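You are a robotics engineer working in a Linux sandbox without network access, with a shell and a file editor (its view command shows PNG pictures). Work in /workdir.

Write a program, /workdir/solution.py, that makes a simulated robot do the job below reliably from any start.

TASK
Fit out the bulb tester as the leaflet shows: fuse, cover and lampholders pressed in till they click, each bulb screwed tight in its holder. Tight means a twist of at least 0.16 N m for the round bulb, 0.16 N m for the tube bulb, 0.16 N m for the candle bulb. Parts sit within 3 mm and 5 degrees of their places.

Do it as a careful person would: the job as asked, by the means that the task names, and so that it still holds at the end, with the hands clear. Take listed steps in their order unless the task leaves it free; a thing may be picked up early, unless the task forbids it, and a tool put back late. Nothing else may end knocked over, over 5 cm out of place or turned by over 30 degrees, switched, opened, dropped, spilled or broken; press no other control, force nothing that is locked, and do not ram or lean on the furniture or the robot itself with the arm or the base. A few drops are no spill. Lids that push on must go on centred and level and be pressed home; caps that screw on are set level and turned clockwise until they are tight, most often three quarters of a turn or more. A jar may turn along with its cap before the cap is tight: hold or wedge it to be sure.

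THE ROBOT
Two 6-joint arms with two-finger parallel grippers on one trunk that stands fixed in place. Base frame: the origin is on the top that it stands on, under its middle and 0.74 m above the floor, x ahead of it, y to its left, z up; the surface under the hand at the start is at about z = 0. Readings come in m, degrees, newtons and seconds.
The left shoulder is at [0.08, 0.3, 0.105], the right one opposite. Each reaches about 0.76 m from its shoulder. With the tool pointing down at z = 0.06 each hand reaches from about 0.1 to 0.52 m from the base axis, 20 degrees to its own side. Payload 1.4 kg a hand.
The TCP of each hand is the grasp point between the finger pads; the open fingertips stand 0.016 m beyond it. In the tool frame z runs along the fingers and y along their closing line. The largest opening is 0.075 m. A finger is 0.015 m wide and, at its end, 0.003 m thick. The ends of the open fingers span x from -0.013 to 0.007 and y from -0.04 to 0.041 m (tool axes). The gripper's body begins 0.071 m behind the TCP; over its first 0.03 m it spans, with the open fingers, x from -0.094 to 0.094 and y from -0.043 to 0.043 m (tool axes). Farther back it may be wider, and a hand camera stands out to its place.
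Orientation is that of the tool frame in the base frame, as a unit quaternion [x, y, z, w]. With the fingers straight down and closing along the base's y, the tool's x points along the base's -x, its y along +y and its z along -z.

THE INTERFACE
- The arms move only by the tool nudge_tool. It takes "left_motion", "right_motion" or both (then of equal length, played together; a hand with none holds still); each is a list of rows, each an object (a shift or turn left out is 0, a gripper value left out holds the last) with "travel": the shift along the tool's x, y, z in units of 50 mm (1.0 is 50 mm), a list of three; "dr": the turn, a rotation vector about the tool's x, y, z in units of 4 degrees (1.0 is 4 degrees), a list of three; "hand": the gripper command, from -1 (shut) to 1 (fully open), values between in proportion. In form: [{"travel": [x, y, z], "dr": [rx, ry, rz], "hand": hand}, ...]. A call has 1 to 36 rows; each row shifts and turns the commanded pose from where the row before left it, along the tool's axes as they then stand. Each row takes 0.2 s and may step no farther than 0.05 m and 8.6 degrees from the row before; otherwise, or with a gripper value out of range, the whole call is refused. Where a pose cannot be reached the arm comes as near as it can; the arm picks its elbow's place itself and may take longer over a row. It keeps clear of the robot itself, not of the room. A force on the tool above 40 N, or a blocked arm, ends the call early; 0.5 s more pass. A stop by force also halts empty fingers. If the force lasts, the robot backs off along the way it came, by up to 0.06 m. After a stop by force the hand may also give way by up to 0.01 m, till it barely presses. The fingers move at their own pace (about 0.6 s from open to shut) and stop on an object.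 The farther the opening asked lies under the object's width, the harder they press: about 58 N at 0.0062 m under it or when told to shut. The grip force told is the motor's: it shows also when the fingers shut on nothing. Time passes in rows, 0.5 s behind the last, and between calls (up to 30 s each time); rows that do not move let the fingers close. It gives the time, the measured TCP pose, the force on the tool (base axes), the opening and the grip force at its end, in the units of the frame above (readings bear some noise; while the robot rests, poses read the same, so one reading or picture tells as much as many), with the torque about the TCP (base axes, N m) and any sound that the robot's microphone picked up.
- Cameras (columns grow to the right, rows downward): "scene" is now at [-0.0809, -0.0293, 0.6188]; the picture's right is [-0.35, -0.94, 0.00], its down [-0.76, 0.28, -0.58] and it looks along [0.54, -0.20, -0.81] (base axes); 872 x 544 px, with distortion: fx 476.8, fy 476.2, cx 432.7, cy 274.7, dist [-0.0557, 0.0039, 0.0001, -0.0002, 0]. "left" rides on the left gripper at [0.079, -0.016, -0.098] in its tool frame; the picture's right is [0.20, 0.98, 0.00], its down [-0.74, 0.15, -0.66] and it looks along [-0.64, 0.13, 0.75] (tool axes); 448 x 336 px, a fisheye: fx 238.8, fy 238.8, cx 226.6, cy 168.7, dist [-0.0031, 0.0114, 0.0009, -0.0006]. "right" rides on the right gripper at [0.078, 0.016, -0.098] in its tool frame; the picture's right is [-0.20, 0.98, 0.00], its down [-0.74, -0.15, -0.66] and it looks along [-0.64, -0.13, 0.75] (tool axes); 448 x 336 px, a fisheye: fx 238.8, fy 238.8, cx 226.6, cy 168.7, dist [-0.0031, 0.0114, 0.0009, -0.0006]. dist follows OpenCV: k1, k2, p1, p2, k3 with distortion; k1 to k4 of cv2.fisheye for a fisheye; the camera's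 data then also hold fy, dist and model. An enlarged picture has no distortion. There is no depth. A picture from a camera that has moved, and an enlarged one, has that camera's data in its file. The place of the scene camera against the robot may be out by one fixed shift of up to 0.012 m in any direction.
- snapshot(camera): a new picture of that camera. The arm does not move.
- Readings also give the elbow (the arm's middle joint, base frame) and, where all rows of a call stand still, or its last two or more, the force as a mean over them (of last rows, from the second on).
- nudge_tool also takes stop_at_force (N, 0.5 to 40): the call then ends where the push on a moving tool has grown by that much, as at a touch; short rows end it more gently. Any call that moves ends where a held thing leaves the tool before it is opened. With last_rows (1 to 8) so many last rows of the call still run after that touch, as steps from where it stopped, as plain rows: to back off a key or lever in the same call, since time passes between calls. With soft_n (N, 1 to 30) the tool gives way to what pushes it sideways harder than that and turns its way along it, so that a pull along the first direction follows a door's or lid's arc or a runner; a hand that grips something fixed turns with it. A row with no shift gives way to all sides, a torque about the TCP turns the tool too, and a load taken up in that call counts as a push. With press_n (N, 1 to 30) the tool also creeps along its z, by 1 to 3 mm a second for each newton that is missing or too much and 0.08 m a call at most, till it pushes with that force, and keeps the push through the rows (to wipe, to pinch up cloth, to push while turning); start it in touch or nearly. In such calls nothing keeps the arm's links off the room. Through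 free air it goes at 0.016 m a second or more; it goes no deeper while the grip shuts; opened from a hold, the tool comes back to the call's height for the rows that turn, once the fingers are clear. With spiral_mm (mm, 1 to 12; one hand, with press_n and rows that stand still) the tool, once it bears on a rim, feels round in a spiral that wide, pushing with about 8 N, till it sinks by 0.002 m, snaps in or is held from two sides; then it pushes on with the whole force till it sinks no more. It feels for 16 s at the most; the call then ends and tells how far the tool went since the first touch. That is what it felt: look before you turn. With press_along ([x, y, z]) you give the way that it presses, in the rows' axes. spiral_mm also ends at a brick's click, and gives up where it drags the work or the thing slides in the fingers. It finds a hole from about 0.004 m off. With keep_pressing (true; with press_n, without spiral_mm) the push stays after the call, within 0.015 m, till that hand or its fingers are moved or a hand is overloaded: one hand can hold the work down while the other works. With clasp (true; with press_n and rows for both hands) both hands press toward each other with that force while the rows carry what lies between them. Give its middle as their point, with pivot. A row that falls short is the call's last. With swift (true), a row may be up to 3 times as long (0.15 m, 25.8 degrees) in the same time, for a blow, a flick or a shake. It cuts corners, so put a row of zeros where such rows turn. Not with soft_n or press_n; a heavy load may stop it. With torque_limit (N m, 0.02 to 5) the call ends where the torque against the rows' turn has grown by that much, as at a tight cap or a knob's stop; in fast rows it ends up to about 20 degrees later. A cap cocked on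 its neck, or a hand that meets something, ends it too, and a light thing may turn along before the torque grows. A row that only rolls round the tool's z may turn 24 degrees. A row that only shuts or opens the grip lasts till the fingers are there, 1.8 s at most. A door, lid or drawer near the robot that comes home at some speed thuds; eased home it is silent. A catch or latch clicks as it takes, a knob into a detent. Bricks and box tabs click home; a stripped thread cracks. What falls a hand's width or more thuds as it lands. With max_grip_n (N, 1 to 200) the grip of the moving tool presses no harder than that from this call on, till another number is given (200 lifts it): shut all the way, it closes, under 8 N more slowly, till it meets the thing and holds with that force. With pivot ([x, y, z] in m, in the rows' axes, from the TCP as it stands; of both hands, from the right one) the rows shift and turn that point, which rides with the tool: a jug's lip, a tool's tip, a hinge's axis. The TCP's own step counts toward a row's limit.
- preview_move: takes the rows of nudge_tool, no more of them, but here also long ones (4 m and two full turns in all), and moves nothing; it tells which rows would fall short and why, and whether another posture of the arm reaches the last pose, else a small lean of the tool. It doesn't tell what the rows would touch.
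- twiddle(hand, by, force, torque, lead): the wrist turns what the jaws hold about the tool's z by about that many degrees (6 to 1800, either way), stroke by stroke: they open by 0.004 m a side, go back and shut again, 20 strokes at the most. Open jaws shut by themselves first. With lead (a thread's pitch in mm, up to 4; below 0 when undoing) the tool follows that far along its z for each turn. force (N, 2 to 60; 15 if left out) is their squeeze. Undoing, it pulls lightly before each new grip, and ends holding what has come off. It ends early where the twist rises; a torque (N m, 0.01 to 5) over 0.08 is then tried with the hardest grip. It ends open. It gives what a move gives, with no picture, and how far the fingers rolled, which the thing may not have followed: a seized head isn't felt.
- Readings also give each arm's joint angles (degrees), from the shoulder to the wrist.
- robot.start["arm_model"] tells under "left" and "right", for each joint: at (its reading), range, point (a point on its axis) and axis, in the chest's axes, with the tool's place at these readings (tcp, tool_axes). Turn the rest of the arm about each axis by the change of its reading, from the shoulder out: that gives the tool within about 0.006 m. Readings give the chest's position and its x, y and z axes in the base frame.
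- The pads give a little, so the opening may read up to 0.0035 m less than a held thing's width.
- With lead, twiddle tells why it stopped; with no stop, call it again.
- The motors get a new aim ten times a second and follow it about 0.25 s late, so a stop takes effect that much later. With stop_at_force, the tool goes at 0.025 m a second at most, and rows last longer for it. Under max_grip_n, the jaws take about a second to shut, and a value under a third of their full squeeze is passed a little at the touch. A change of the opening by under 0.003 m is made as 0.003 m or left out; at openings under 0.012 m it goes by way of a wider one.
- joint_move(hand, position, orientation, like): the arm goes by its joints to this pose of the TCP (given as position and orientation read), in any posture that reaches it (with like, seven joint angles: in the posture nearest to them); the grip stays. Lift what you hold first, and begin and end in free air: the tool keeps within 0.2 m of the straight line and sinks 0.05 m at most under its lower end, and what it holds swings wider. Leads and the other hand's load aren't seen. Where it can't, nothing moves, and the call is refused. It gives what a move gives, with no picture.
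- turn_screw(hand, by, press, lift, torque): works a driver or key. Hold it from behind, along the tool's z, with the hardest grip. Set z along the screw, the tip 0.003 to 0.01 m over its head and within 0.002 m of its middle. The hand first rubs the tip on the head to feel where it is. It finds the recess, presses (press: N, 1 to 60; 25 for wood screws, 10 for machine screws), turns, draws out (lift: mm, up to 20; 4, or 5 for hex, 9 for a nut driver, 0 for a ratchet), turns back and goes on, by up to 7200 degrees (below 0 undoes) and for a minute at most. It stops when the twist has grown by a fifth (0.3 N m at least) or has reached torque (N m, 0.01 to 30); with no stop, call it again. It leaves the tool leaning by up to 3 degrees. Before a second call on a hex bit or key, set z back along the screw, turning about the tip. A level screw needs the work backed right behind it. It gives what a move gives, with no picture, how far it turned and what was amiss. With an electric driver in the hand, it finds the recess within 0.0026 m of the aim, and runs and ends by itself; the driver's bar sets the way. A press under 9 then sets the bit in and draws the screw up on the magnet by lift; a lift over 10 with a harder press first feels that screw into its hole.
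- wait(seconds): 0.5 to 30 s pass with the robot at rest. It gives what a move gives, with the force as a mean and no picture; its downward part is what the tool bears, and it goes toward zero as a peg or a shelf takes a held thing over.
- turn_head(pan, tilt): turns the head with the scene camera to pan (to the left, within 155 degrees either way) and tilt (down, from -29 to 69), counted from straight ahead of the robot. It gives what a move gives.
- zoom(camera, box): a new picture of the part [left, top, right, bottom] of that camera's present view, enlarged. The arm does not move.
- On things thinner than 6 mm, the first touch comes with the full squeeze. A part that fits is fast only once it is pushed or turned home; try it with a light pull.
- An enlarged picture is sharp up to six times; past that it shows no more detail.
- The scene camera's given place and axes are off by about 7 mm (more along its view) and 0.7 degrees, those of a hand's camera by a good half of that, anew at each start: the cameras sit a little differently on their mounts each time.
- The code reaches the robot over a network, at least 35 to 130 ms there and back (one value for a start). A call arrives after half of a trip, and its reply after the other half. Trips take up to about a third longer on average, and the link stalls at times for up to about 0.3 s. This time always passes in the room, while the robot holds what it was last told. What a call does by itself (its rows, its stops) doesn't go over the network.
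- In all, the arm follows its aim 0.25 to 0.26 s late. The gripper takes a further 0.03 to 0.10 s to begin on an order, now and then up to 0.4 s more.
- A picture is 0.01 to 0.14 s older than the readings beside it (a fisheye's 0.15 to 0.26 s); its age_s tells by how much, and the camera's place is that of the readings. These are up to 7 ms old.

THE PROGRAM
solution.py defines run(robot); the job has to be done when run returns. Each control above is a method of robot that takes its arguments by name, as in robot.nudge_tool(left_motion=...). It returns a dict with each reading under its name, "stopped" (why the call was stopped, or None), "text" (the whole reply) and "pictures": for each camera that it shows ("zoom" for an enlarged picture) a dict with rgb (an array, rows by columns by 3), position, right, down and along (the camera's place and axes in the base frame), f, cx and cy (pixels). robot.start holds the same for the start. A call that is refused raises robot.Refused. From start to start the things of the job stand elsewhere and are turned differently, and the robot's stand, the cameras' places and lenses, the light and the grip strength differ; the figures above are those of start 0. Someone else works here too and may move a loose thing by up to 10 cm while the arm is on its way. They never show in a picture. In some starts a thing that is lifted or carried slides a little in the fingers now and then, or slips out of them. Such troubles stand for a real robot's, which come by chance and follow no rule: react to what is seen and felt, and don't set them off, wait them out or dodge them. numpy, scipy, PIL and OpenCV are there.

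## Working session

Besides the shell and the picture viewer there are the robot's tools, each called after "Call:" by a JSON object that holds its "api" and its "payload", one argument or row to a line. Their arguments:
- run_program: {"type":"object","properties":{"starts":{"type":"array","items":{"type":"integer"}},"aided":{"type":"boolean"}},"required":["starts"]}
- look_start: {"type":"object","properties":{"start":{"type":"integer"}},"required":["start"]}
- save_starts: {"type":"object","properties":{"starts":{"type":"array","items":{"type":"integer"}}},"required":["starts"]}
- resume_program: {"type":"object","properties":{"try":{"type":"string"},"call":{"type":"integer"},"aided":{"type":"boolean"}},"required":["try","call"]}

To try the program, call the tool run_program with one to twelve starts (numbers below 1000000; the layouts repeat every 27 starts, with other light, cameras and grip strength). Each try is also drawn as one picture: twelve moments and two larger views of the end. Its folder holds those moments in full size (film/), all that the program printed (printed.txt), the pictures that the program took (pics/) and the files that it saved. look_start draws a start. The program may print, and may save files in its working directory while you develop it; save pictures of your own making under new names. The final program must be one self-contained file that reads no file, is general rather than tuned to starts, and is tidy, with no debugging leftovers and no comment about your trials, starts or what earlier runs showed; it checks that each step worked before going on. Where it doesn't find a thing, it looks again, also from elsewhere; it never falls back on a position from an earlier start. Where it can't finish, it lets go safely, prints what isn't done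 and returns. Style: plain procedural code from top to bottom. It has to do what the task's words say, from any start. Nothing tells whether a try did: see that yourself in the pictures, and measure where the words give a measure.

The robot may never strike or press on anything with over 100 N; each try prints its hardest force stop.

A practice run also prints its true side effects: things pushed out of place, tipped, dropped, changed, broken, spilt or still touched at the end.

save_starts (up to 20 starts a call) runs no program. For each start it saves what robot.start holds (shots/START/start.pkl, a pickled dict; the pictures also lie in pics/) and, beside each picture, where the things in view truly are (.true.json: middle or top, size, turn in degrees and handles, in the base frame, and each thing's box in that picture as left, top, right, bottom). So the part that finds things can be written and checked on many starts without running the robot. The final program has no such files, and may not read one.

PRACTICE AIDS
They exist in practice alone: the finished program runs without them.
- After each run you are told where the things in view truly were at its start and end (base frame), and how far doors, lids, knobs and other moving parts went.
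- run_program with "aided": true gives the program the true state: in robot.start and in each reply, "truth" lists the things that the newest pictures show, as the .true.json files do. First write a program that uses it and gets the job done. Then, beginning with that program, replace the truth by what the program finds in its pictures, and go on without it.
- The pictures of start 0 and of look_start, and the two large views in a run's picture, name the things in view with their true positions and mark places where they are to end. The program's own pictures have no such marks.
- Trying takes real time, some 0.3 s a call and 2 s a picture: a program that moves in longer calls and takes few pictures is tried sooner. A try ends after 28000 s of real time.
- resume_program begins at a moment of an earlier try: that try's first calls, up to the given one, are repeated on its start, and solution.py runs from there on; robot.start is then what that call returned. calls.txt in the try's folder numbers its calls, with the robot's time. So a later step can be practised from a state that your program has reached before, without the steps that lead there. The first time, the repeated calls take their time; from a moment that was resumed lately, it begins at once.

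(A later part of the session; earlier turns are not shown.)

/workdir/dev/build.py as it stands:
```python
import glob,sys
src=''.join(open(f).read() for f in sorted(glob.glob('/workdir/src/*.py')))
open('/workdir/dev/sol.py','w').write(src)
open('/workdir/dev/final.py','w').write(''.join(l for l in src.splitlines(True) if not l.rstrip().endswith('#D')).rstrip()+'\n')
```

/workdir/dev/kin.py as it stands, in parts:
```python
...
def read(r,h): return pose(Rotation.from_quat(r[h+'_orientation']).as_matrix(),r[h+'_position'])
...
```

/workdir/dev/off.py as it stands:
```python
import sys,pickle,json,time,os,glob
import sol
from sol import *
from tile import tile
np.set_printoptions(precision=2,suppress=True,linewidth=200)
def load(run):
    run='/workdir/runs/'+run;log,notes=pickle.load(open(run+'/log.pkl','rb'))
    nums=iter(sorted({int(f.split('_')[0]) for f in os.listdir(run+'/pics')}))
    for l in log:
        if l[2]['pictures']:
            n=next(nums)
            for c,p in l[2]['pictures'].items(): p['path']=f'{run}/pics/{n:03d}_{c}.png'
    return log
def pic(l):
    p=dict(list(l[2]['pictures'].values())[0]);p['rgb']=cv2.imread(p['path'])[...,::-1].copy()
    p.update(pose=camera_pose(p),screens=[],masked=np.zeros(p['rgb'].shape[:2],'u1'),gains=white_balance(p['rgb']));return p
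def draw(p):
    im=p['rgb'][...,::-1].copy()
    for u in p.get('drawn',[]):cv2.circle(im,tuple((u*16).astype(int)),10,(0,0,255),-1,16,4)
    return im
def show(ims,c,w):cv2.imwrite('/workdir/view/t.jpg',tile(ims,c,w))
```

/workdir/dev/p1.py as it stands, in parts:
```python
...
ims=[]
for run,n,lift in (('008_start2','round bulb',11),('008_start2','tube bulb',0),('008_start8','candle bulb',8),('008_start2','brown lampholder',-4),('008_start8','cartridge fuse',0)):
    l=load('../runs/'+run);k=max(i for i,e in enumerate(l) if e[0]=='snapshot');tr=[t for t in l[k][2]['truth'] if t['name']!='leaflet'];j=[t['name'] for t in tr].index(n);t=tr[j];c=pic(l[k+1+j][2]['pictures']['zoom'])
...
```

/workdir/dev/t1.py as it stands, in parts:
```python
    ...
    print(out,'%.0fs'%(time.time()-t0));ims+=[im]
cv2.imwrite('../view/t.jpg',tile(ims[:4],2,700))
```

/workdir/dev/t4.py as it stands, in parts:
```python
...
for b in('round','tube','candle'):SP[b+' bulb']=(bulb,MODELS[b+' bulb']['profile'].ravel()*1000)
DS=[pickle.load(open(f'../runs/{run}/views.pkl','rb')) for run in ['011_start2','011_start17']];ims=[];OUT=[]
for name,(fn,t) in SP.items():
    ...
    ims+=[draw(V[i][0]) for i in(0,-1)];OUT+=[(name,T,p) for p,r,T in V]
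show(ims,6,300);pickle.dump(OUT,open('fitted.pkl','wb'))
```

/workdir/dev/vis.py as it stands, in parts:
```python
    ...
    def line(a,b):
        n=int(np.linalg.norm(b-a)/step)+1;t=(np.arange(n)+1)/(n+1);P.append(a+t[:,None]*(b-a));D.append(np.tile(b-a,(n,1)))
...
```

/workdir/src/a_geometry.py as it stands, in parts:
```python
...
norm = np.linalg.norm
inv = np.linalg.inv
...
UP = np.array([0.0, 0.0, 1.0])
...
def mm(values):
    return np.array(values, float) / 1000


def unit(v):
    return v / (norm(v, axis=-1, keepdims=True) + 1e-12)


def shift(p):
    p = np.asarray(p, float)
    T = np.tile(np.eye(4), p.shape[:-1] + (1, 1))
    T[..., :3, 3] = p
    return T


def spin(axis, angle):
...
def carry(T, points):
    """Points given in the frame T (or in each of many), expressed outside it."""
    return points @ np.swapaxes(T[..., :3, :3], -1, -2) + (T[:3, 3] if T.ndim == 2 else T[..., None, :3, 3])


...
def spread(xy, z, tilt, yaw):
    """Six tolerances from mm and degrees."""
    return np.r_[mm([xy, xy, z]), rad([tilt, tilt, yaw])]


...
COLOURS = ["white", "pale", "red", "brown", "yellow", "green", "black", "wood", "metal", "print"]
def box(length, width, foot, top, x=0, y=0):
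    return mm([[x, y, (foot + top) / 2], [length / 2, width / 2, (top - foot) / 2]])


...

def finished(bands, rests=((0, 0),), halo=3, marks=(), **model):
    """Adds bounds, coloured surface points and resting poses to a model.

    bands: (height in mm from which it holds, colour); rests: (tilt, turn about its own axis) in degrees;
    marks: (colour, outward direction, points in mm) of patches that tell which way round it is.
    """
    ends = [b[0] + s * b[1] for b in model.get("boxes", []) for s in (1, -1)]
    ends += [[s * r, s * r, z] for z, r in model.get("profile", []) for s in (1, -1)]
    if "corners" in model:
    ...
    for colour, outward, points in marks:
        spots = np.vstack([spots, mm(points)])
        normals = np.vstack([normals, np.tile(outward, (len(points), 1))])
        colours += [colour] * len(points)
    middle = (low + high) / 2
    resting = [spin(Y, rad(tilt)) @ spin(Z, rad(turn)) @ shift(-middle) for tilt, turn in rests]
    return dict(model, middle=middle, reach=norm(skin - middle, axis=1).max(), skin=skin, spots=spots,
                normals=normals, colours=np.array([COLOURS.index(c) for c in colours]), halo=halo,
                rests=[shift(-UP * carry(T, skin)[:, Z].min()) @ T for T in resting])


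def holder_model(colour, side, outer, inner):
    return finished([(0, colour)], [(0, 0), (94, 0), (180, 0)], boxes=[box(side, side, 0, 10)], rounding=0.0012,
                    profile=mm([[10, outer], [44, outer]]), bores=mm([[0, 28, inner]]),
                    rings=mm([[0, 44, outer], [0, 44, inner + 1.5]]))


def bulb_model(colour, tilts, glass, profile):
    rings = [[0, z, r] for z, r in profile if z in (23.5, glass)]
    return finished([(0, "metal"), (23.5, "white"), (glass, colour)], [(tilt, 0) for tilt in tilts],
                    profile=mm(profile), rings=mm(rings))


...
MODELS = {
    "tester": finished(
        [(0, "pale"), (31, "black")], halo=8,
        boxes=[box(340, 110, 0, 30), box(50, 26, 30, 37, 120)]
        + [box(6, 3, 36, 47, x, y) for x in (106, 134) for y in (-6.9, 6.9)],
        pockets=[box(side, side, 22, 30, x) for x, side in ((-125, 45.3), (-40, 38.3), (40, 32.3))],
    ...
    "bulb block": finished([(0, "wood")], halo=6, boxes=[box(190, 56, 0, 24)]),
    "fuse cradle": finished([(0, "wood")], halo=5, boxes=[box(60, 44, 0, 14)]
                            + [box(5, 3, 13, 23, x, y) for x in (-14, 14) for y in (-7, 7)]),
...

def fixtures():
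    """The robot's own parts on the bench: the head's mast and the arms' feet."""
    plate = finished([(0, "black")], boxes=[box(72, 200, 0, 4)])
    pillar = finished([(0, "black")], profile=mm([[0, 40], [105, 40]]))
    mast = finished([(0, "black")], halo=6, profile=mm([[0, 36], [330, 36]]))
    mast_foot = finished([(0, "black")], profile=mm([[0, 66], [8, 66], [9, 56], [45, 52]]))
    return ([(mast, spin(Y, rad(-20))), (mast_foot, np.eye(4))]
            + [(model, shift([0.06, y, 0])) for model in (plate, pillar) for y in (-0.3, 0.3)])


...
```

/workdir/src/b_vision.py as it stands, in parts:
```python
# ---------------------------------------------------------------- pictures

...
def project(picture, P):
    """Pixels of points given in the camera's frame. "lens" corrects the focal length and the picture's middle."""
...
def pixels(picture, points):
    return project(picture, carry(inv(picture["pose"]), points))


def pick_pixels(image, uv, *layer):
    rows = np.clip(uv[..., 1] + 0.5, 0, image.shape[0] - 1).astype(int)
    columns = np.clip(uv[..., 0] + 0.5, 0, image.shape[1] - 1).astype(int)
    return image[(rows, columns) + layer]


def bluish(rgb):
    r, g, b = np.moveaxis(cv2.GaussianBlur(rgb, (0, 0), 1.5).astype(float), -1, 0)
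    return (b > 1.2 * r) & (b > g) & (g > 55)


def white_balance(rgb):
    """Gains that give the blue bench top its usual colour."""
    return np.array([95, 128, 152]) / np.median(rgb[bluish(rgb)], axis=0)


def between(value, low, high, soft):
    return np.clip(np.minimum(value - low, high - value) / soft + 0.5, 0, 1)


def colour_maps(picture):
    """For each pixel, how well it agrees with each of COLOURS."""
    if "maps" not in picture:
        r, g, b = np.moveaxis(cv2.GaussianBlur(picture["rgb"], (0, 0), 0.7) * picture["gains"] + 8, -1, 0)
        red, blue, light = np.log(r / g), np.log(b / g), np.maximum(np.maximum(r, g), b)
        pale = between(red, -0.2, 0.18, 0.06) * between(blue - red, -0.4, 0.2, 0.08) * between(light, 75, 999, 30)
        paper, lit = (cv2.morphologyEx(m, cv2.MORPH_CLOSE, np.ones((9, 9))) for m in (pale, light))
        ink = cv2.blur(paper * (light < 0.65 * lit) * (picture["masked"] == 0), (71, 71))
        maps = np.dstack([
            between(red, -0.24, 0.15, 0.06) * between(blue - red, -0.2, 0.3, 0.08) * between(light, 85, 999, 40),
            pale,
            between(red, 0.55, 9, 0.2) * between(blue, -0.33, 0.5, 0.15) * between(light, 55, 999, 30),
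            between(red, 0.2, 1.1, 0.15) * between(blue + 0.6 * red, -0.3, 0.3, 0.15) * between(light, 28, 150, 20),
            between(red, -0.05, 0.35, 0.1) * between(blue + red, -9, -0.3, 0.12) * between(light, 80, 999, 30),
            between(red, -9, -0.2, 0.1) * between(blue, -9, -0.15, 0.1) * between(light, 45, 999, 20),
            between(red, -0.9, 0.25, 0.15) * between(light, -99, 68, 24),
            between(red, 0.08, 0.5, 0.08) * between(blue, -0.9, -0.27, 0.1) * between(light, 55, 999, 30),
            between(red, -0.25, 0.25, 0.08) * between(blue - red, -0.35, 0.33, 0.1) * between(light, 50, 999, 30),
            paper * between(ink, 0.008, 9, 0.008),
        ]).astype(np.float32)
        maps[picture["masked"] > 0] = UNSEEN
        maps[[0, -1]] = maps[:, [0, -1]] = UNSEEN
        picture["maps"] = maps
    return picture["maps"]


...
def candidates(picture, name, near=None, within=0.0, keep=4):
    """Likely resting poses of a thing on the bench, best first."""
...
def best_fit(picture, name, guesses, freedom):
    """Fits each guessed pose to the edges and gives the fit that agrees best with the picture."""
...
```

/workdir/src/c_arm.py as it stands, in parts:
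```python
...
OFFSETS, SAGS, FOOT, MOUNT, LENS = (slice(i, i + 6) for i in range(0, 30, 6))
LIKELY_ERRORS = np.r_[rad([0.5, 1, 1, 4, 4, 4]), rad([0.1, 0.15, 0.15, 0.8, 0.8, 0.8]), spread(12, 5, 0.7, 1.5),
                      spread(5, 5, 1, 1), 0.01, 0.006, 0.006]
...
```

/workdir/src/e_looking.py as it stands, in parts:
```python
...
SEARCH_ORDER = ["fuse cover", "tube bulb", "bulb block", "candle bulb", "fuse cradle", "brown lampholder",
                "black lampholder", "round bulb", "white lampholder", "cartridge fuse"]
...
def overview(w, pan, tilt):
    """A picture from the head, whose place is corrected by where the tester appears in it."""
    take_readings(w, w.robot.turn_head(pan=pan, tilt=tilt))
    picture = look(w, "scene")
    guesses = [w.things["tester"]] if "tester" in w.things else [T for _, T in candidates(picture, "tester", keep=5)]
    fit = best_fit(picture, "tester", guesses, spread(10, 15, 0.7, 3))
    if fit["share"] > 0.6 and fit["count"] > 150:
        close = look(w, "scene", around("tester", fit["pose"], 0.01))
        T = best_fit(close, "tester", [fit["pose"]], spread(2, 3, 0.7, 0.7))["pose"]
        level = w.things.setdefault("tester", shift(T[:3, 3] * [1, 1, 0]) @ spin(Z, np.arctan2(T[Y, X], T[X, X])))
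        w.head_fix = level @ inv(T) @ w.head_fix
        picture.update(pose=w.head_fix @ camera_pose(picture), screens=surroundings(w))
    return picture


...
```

View /workdir/view/t.jpg

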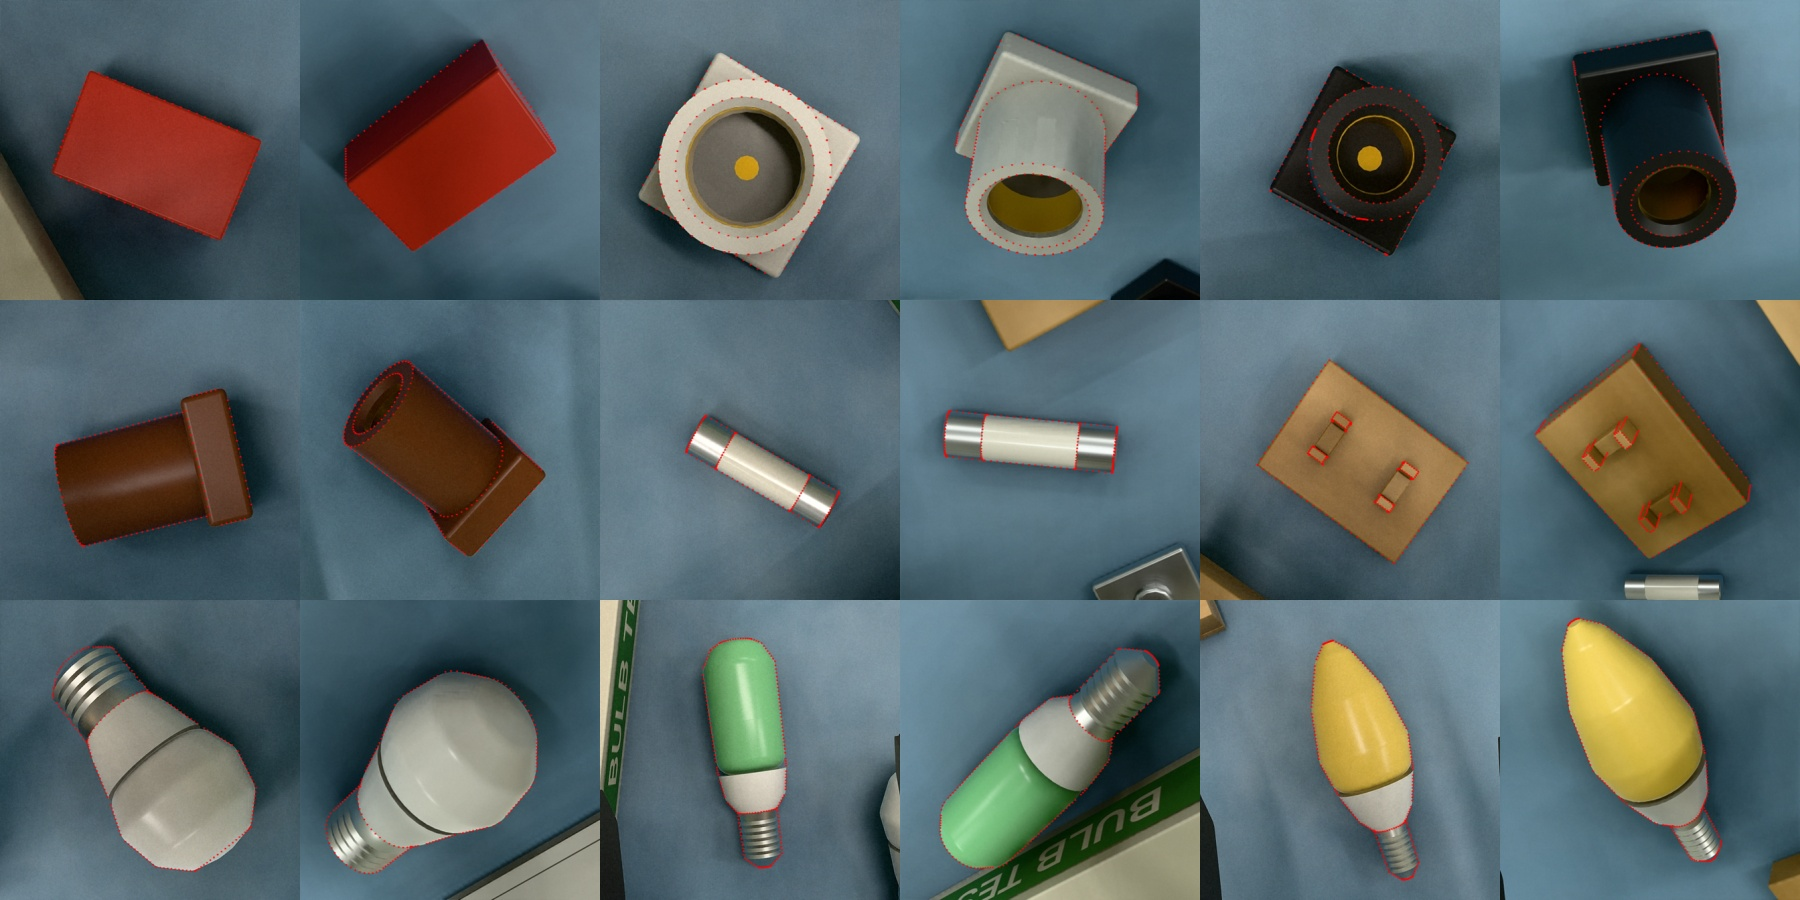

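```bash
cd /workdir; export OMP_NUM_THREADS=1; python3 - <<'E'
s=open('src/a_geometry.py').read()
s=s.replace('boxes=[box(side, side, 0, 10)], rounding=0.0012','boxes=[box(side, side, 0, 10.5)], rounding=0.0013').replace('[[10, outer], [44, outer]]','[[10.5, outer], [44, outer]]').replace('(94, 0)','(93.6, 0)')
s=s.replace('if z in (23.5, glass)','if z in (24, glass)').replace('(23.5, "white")','(24, "white")')
s=s[:s.index('    "fuse cradle": ')]+'''    "fuse cradle": finished([(0, "wood")], halo=5, boxes=[box(60, 44, 0, 13)]
                            + [box(6, 3, 12, 23, x, y) for x in (-14, 14) for y in (-6.9, 6.9)]),
    "cartridge fuse": finished([(-19, "metal"), (-10.5, "white"), (10.5, "metal")], [(90, 0)], halo=2.5,
                               profile=mm([[-18.8, 5.05], [18.8, 5.05]]),
                               rings=mm([[0, z, 5.05] for z in (-18.8, -10.5, 10.5, 18.8)])),
    "fuse cover": finished([(0, "red")], [(0, 0), (90, 90), (90, 0)], boxes=[box(58, 34, 0, 27.8)], rounding=0.0006),
    "white lampholder": holder_model("white", 44, 19.7, 14.3),
    "black lampholder": holder_model("black", 36.8, 14.8, 9.4),
    "brown lampholder": holder_model("brown", 30.8, 13.3, 8),
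    "round bulb": bulb_model("white", (79, 0, 180), 43.3, [
        (0, 8.4), (4.5, 13), (24, 13.3), (29, 15.4), (43.3, 19.3), (56, 23.5), (70, 20.5), (78.5, 11.7), (80, 4)]),
    "tube bulb": bulb_model("green", (89.5, 0), 40.5, [
        (0, 3.2), (5, 8.1), (24, 8.3), (30, 12.5), (40.5, 14), (44, 14.4), (82, 14.5), (89, 10.5), (92, 5)]),
    "candle bulb": bulb_model("yellow", (82.4, 101, 0), 42.5, [
        (0, 2.8), (5, 6.7), (24, 6.9), (30, 11.5), (42.5, 15.8), (46.5, 16.7), (58, 18.5), (78, 14.6), (94, 7),
        (99, 2)]),
}
'''+s[s.index('\n\ndef fixtures'):]
s=s.replace('halo=3, marks=(), **model','halo=3, marks=(), feet=0, **model').replace('shift(-UP * carry(T, skin)[:, Z].min())','shift(UP * (feet / 1000 - carry(T, skin)[:, Z].min()))').replace('(31, "black")], halo=8,','(31, "black")], halo=8, feet=5.3,')
open('src/a_geometry.py','w').write(s)
s=open('src/e_looking.py').read()
s=s.replace('''        level = w.things.setdefault("tester", shift(T[:3, 3] * [1, 1, 0]) @ spin(Z, np.arctan2(T[Y, X], T[X, X])))
        w.head_fix = level @ inv(T) @ w.head_fix''','''        level = shift(T[:3, 3] * [1, 1, 0]) @ spin(Z, np.arctan2(T[Y, X], T[X, X])) @ MODELS["tester"]["rests"][0]
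        w.head_fix = w.things.setdefault("tester", level) @ inv(T) @ w.head_fix''')
open('src/e_looking.py','w').write(s)
s=open('src/b_vision.py').read()
s=s.replace('''    return np.array([95, 128, 152]) / np.median(rgb[bluish(rgb)], axis=0)''','''    gains = np.array([95, 125, 143]) / np.median(rgb[bluish(rgb)], axis=0)
    return gains / gains.mean()''').replace('usual colour','usual hue')
open('src/b_vision.py','w').write(s)
E
cd dev; python3 build.py; cat > t5.py <<'E'
from off import *
import matplotlib; matplotlib.use('Agg'); import matplotlib.pyplot as plt
S={}
def add(name,T,p):
    m=MODELS[name];C=inv(p['pose'])@T;P=carry(C,m['spots']);fr=-(unit(P)*(m['normals']@C[:3,:3].T)).sum(1)>.3
    r,g,b=(pick_pixels(cv2.GaussianBlur(p['rgb'],(0,0),.7),project(p,P))*p['gains']+8).T
    F=np.c_[np.log(r/g),np.log(b/g),np.max([r,g,b],0)]
    for c in set(m['colours']):S.setdefault(COLOURS[c],[]).append(F[fr&(m['colours']==c)])
    r,g,b=(np.vstack([p['rgb'][::40,3],p['rgb'][3,::40]])*p['gains']+8).T
    S.setdefault('bg',[]).append(np.c_[np.log(r/g),np.log(b/g),np.max([r,g,b],0)])
for name,T,p in pickle.load(open('fitted.pkl','rb')):
    g=p['gains']*np.array([95,125,143])/[95,128,152];p['gains']=g/g.mean();add(name,T,p)
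for run in['008_start2','008_start8','008_start9','010_start1','011_start17']:
    log=load(run);g=white_balance(cv2.imread(log[0][2]['pictures']['scene']['path'])[...,::-1].copy());done=set()
    for l in log:
        if l[0]=='zoom' and l[1]['camera']=='scene':
            p=pic(l);p['gains']=g
            for t in l[2]['truth']:
                n=t['name']
                if n in SEARCH_ORDER and n not in done and p['f']>1500 and norm(pixels(p,np.array(t['centre']))-[436,272])<100:
                    done.add(n);f=best_fit(p,n,[T for _,T in candidates(p,n,np.array(t['centre']),.03,keep=2)[:8]],spread(2,1,.5,8))
                    if f['share']>.45:add(n,f['pose'],p)
S={c:np.vstack(v) for c,v in S.items()};pickle.dump(S,open('colstats.pkl','wb'))
fig,ax=plt.subplots(1,2,figsize=(17,8));C=dict(bg='deepskyblue',white='silver',metal='violet',wood='orange',yellow='y',brown='saddlebrown')
for c,F in S.items():
    ax[0].plot(F[:,0],F[:,1],'.',ms=2,c=C.get(c,c));ax[1].plot(F[:,0],F[:,2],'.',ms=2,c=C.get(c,c))
for a in ax:a.grid()
plt.tight_layout();plt.savefig('../view/t.jpg',dpi=90)
E
python3 t5.py
```

```text
Traceback (most recent call last):
  File "/workdir/dev/t5.py", line 2, in <module>
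    import matplotlib; matplotlib.use('Agg'); import matplotlib.pyplot as plt
    ^^^^^^^^^^^^^^^^^
ModuleNotFoundError: No module named 'matplotlib'
```

```bash
cd /workdir/dev; export OMP_NUM_THREADS=1; sed -i '/matplotlib/d; /^fig,ax/,$d' t5.py; cat >> t5.py <<'E'
im=np.full((800,1600,3),255,'u1');C=dict(bg=(255,190,0),white=(170,170,170),metal=(255,100,255),wood=(0,150,255),yellow=(0,210,210),brown=(20,70,130),red=(0,0,255),green=(0,180,0),black=(0,0,0))
fx=lambda v,k:int((v+1.2)*230+k*800);fy=lambda v:int(300-v*330);fl=lambda v:int(790-v*2.9)
for k in(0,1):
    for v in np.arange(-1,2.1,.5):cv2.line(im,(fx(v,k),0),(fx(v,k),800),(220,)*3);cv2.putText(im,str(v),(fx(v,k),795),0,.4,0)
for v in np.arange(-1.5,1,.25):cv2.line(im,(0,fy(v)),(790,fy(v)),(220,)*3);cv2.putText(im,str(v),(0,fy(v)),0,.4,0)
for v in range(0,270,25):cv2.line(im,(800,fl(v)),(1600,fl(v)),(220,)*3);cv2.putText(im,str(v),(800,fl(v)),0,.4,0)
for c in C:
    for a,b,l in S[c]:cv2.circle(im,(fx(a,0),fy(b)),1,C[c],-1);cv2.circle(im,(fx(a,1),fl(l)),1,C[c],-1)
cv2.imwrite('../view/t.jpg',im)
E
python3 t5.py
```

```text
(no output)
```

View /workdir/view/t.jpg

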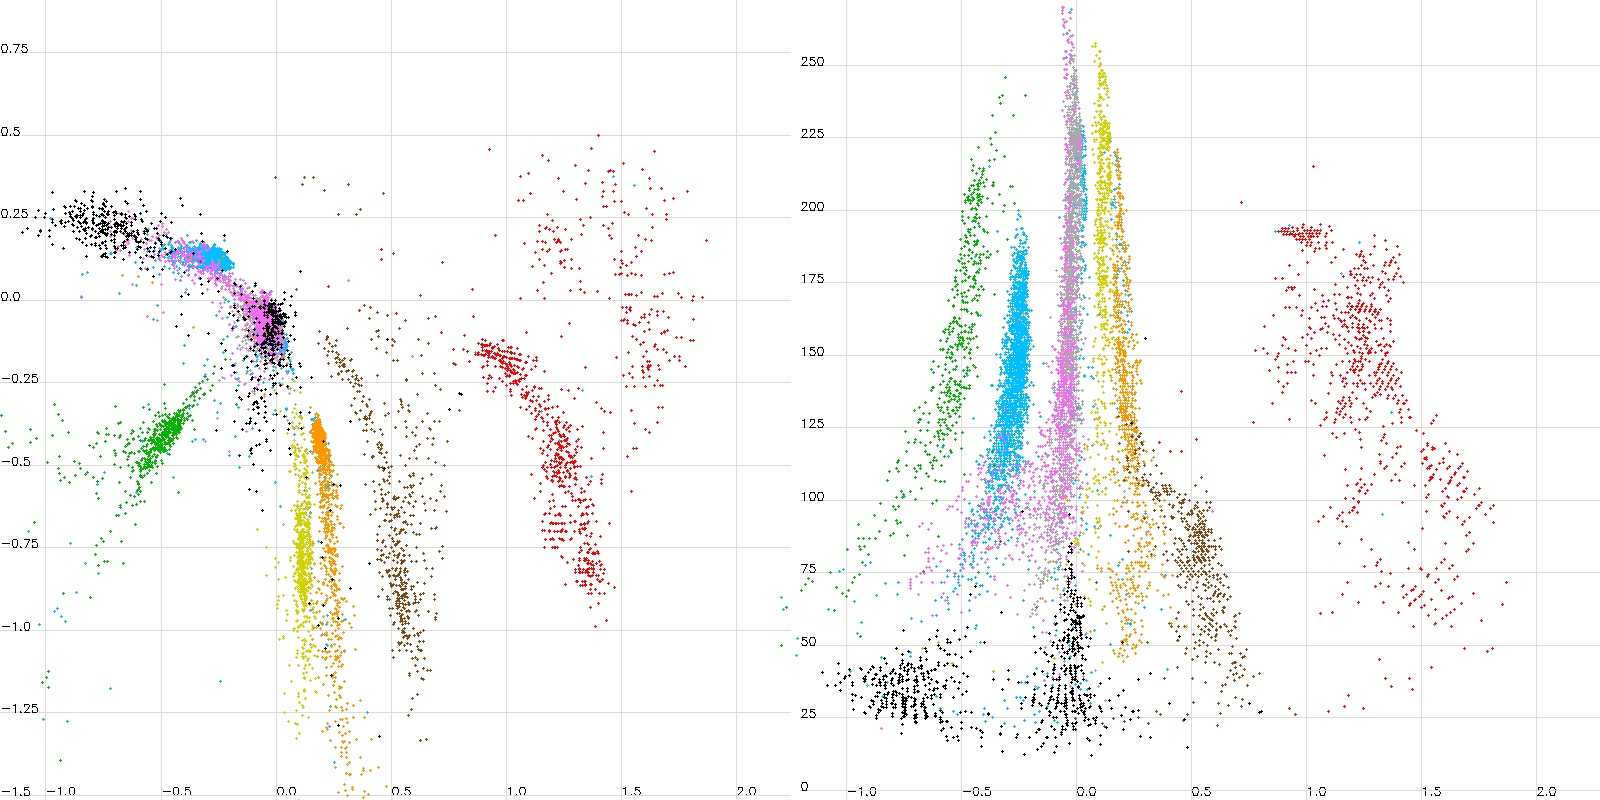

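```bash
cd /workdir; python3 - <<'E'
s=open('src/b_vision.py').read()
a=s.index('        maps = np.dstack([');b=s.index('            paper * between(ink')
s=s[:a]+'''        maps = np.dstack([
            between(red, -0.16, 0.12, 0.06) * between(blue, -0.28, 0.12, 0.08) * between(light, 72, 999, 30),
            pale,
            between(red, 0.72, 9, 0.2) * between(light, 45, 999, 30),
            between(red + 0.2 * blue, 0.17, 0.78, 0.08) * between(light, 22, 145, 20),
            between(red, -0.06, 0.22, 0.08) * between(blue, -9, -0.38, 0.15) * between(light, 60, 999, 30),
            between(red, -9, -0.22, 0.1) * between(blue, -9, -0.15, 0.1) * between(light, 45, 999, 20),
            between(red, -9, 0.3, 0.15) * between(light - 25 * red, -99, 76, 20),
            between(red, 0.11, 9, 0.06) * between(red + 0.2 * blue, -9, 0.2, 0.06) * between(blue, -9, -0.27, 0.1),
            between(red, -0.19, 0.15, 0.08) * between(blue, -0.33, 0.15, 0.1) * between(light, 50, 999, 30),
'''+s[b:]
s=s.replace('pale = between(red, -0.2, 0.18, 0.06) * between(blue - red, -0.4, 0.2, 0.08)','pale = between(red, -0.16, 0.18, 0.06) * between(blue - red, -0.44, 0.16, 0.08)')
open('src/b_vision.py','w').write(s)
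s=open('src/c_arm.py').read()
s=s.replace('spread(12, 5, 0.7, 1.5)','spread(12, 3, 1, 1.5)')
open('src/c_arm.py','w').write(s)
E
```

```text
(no output)
```

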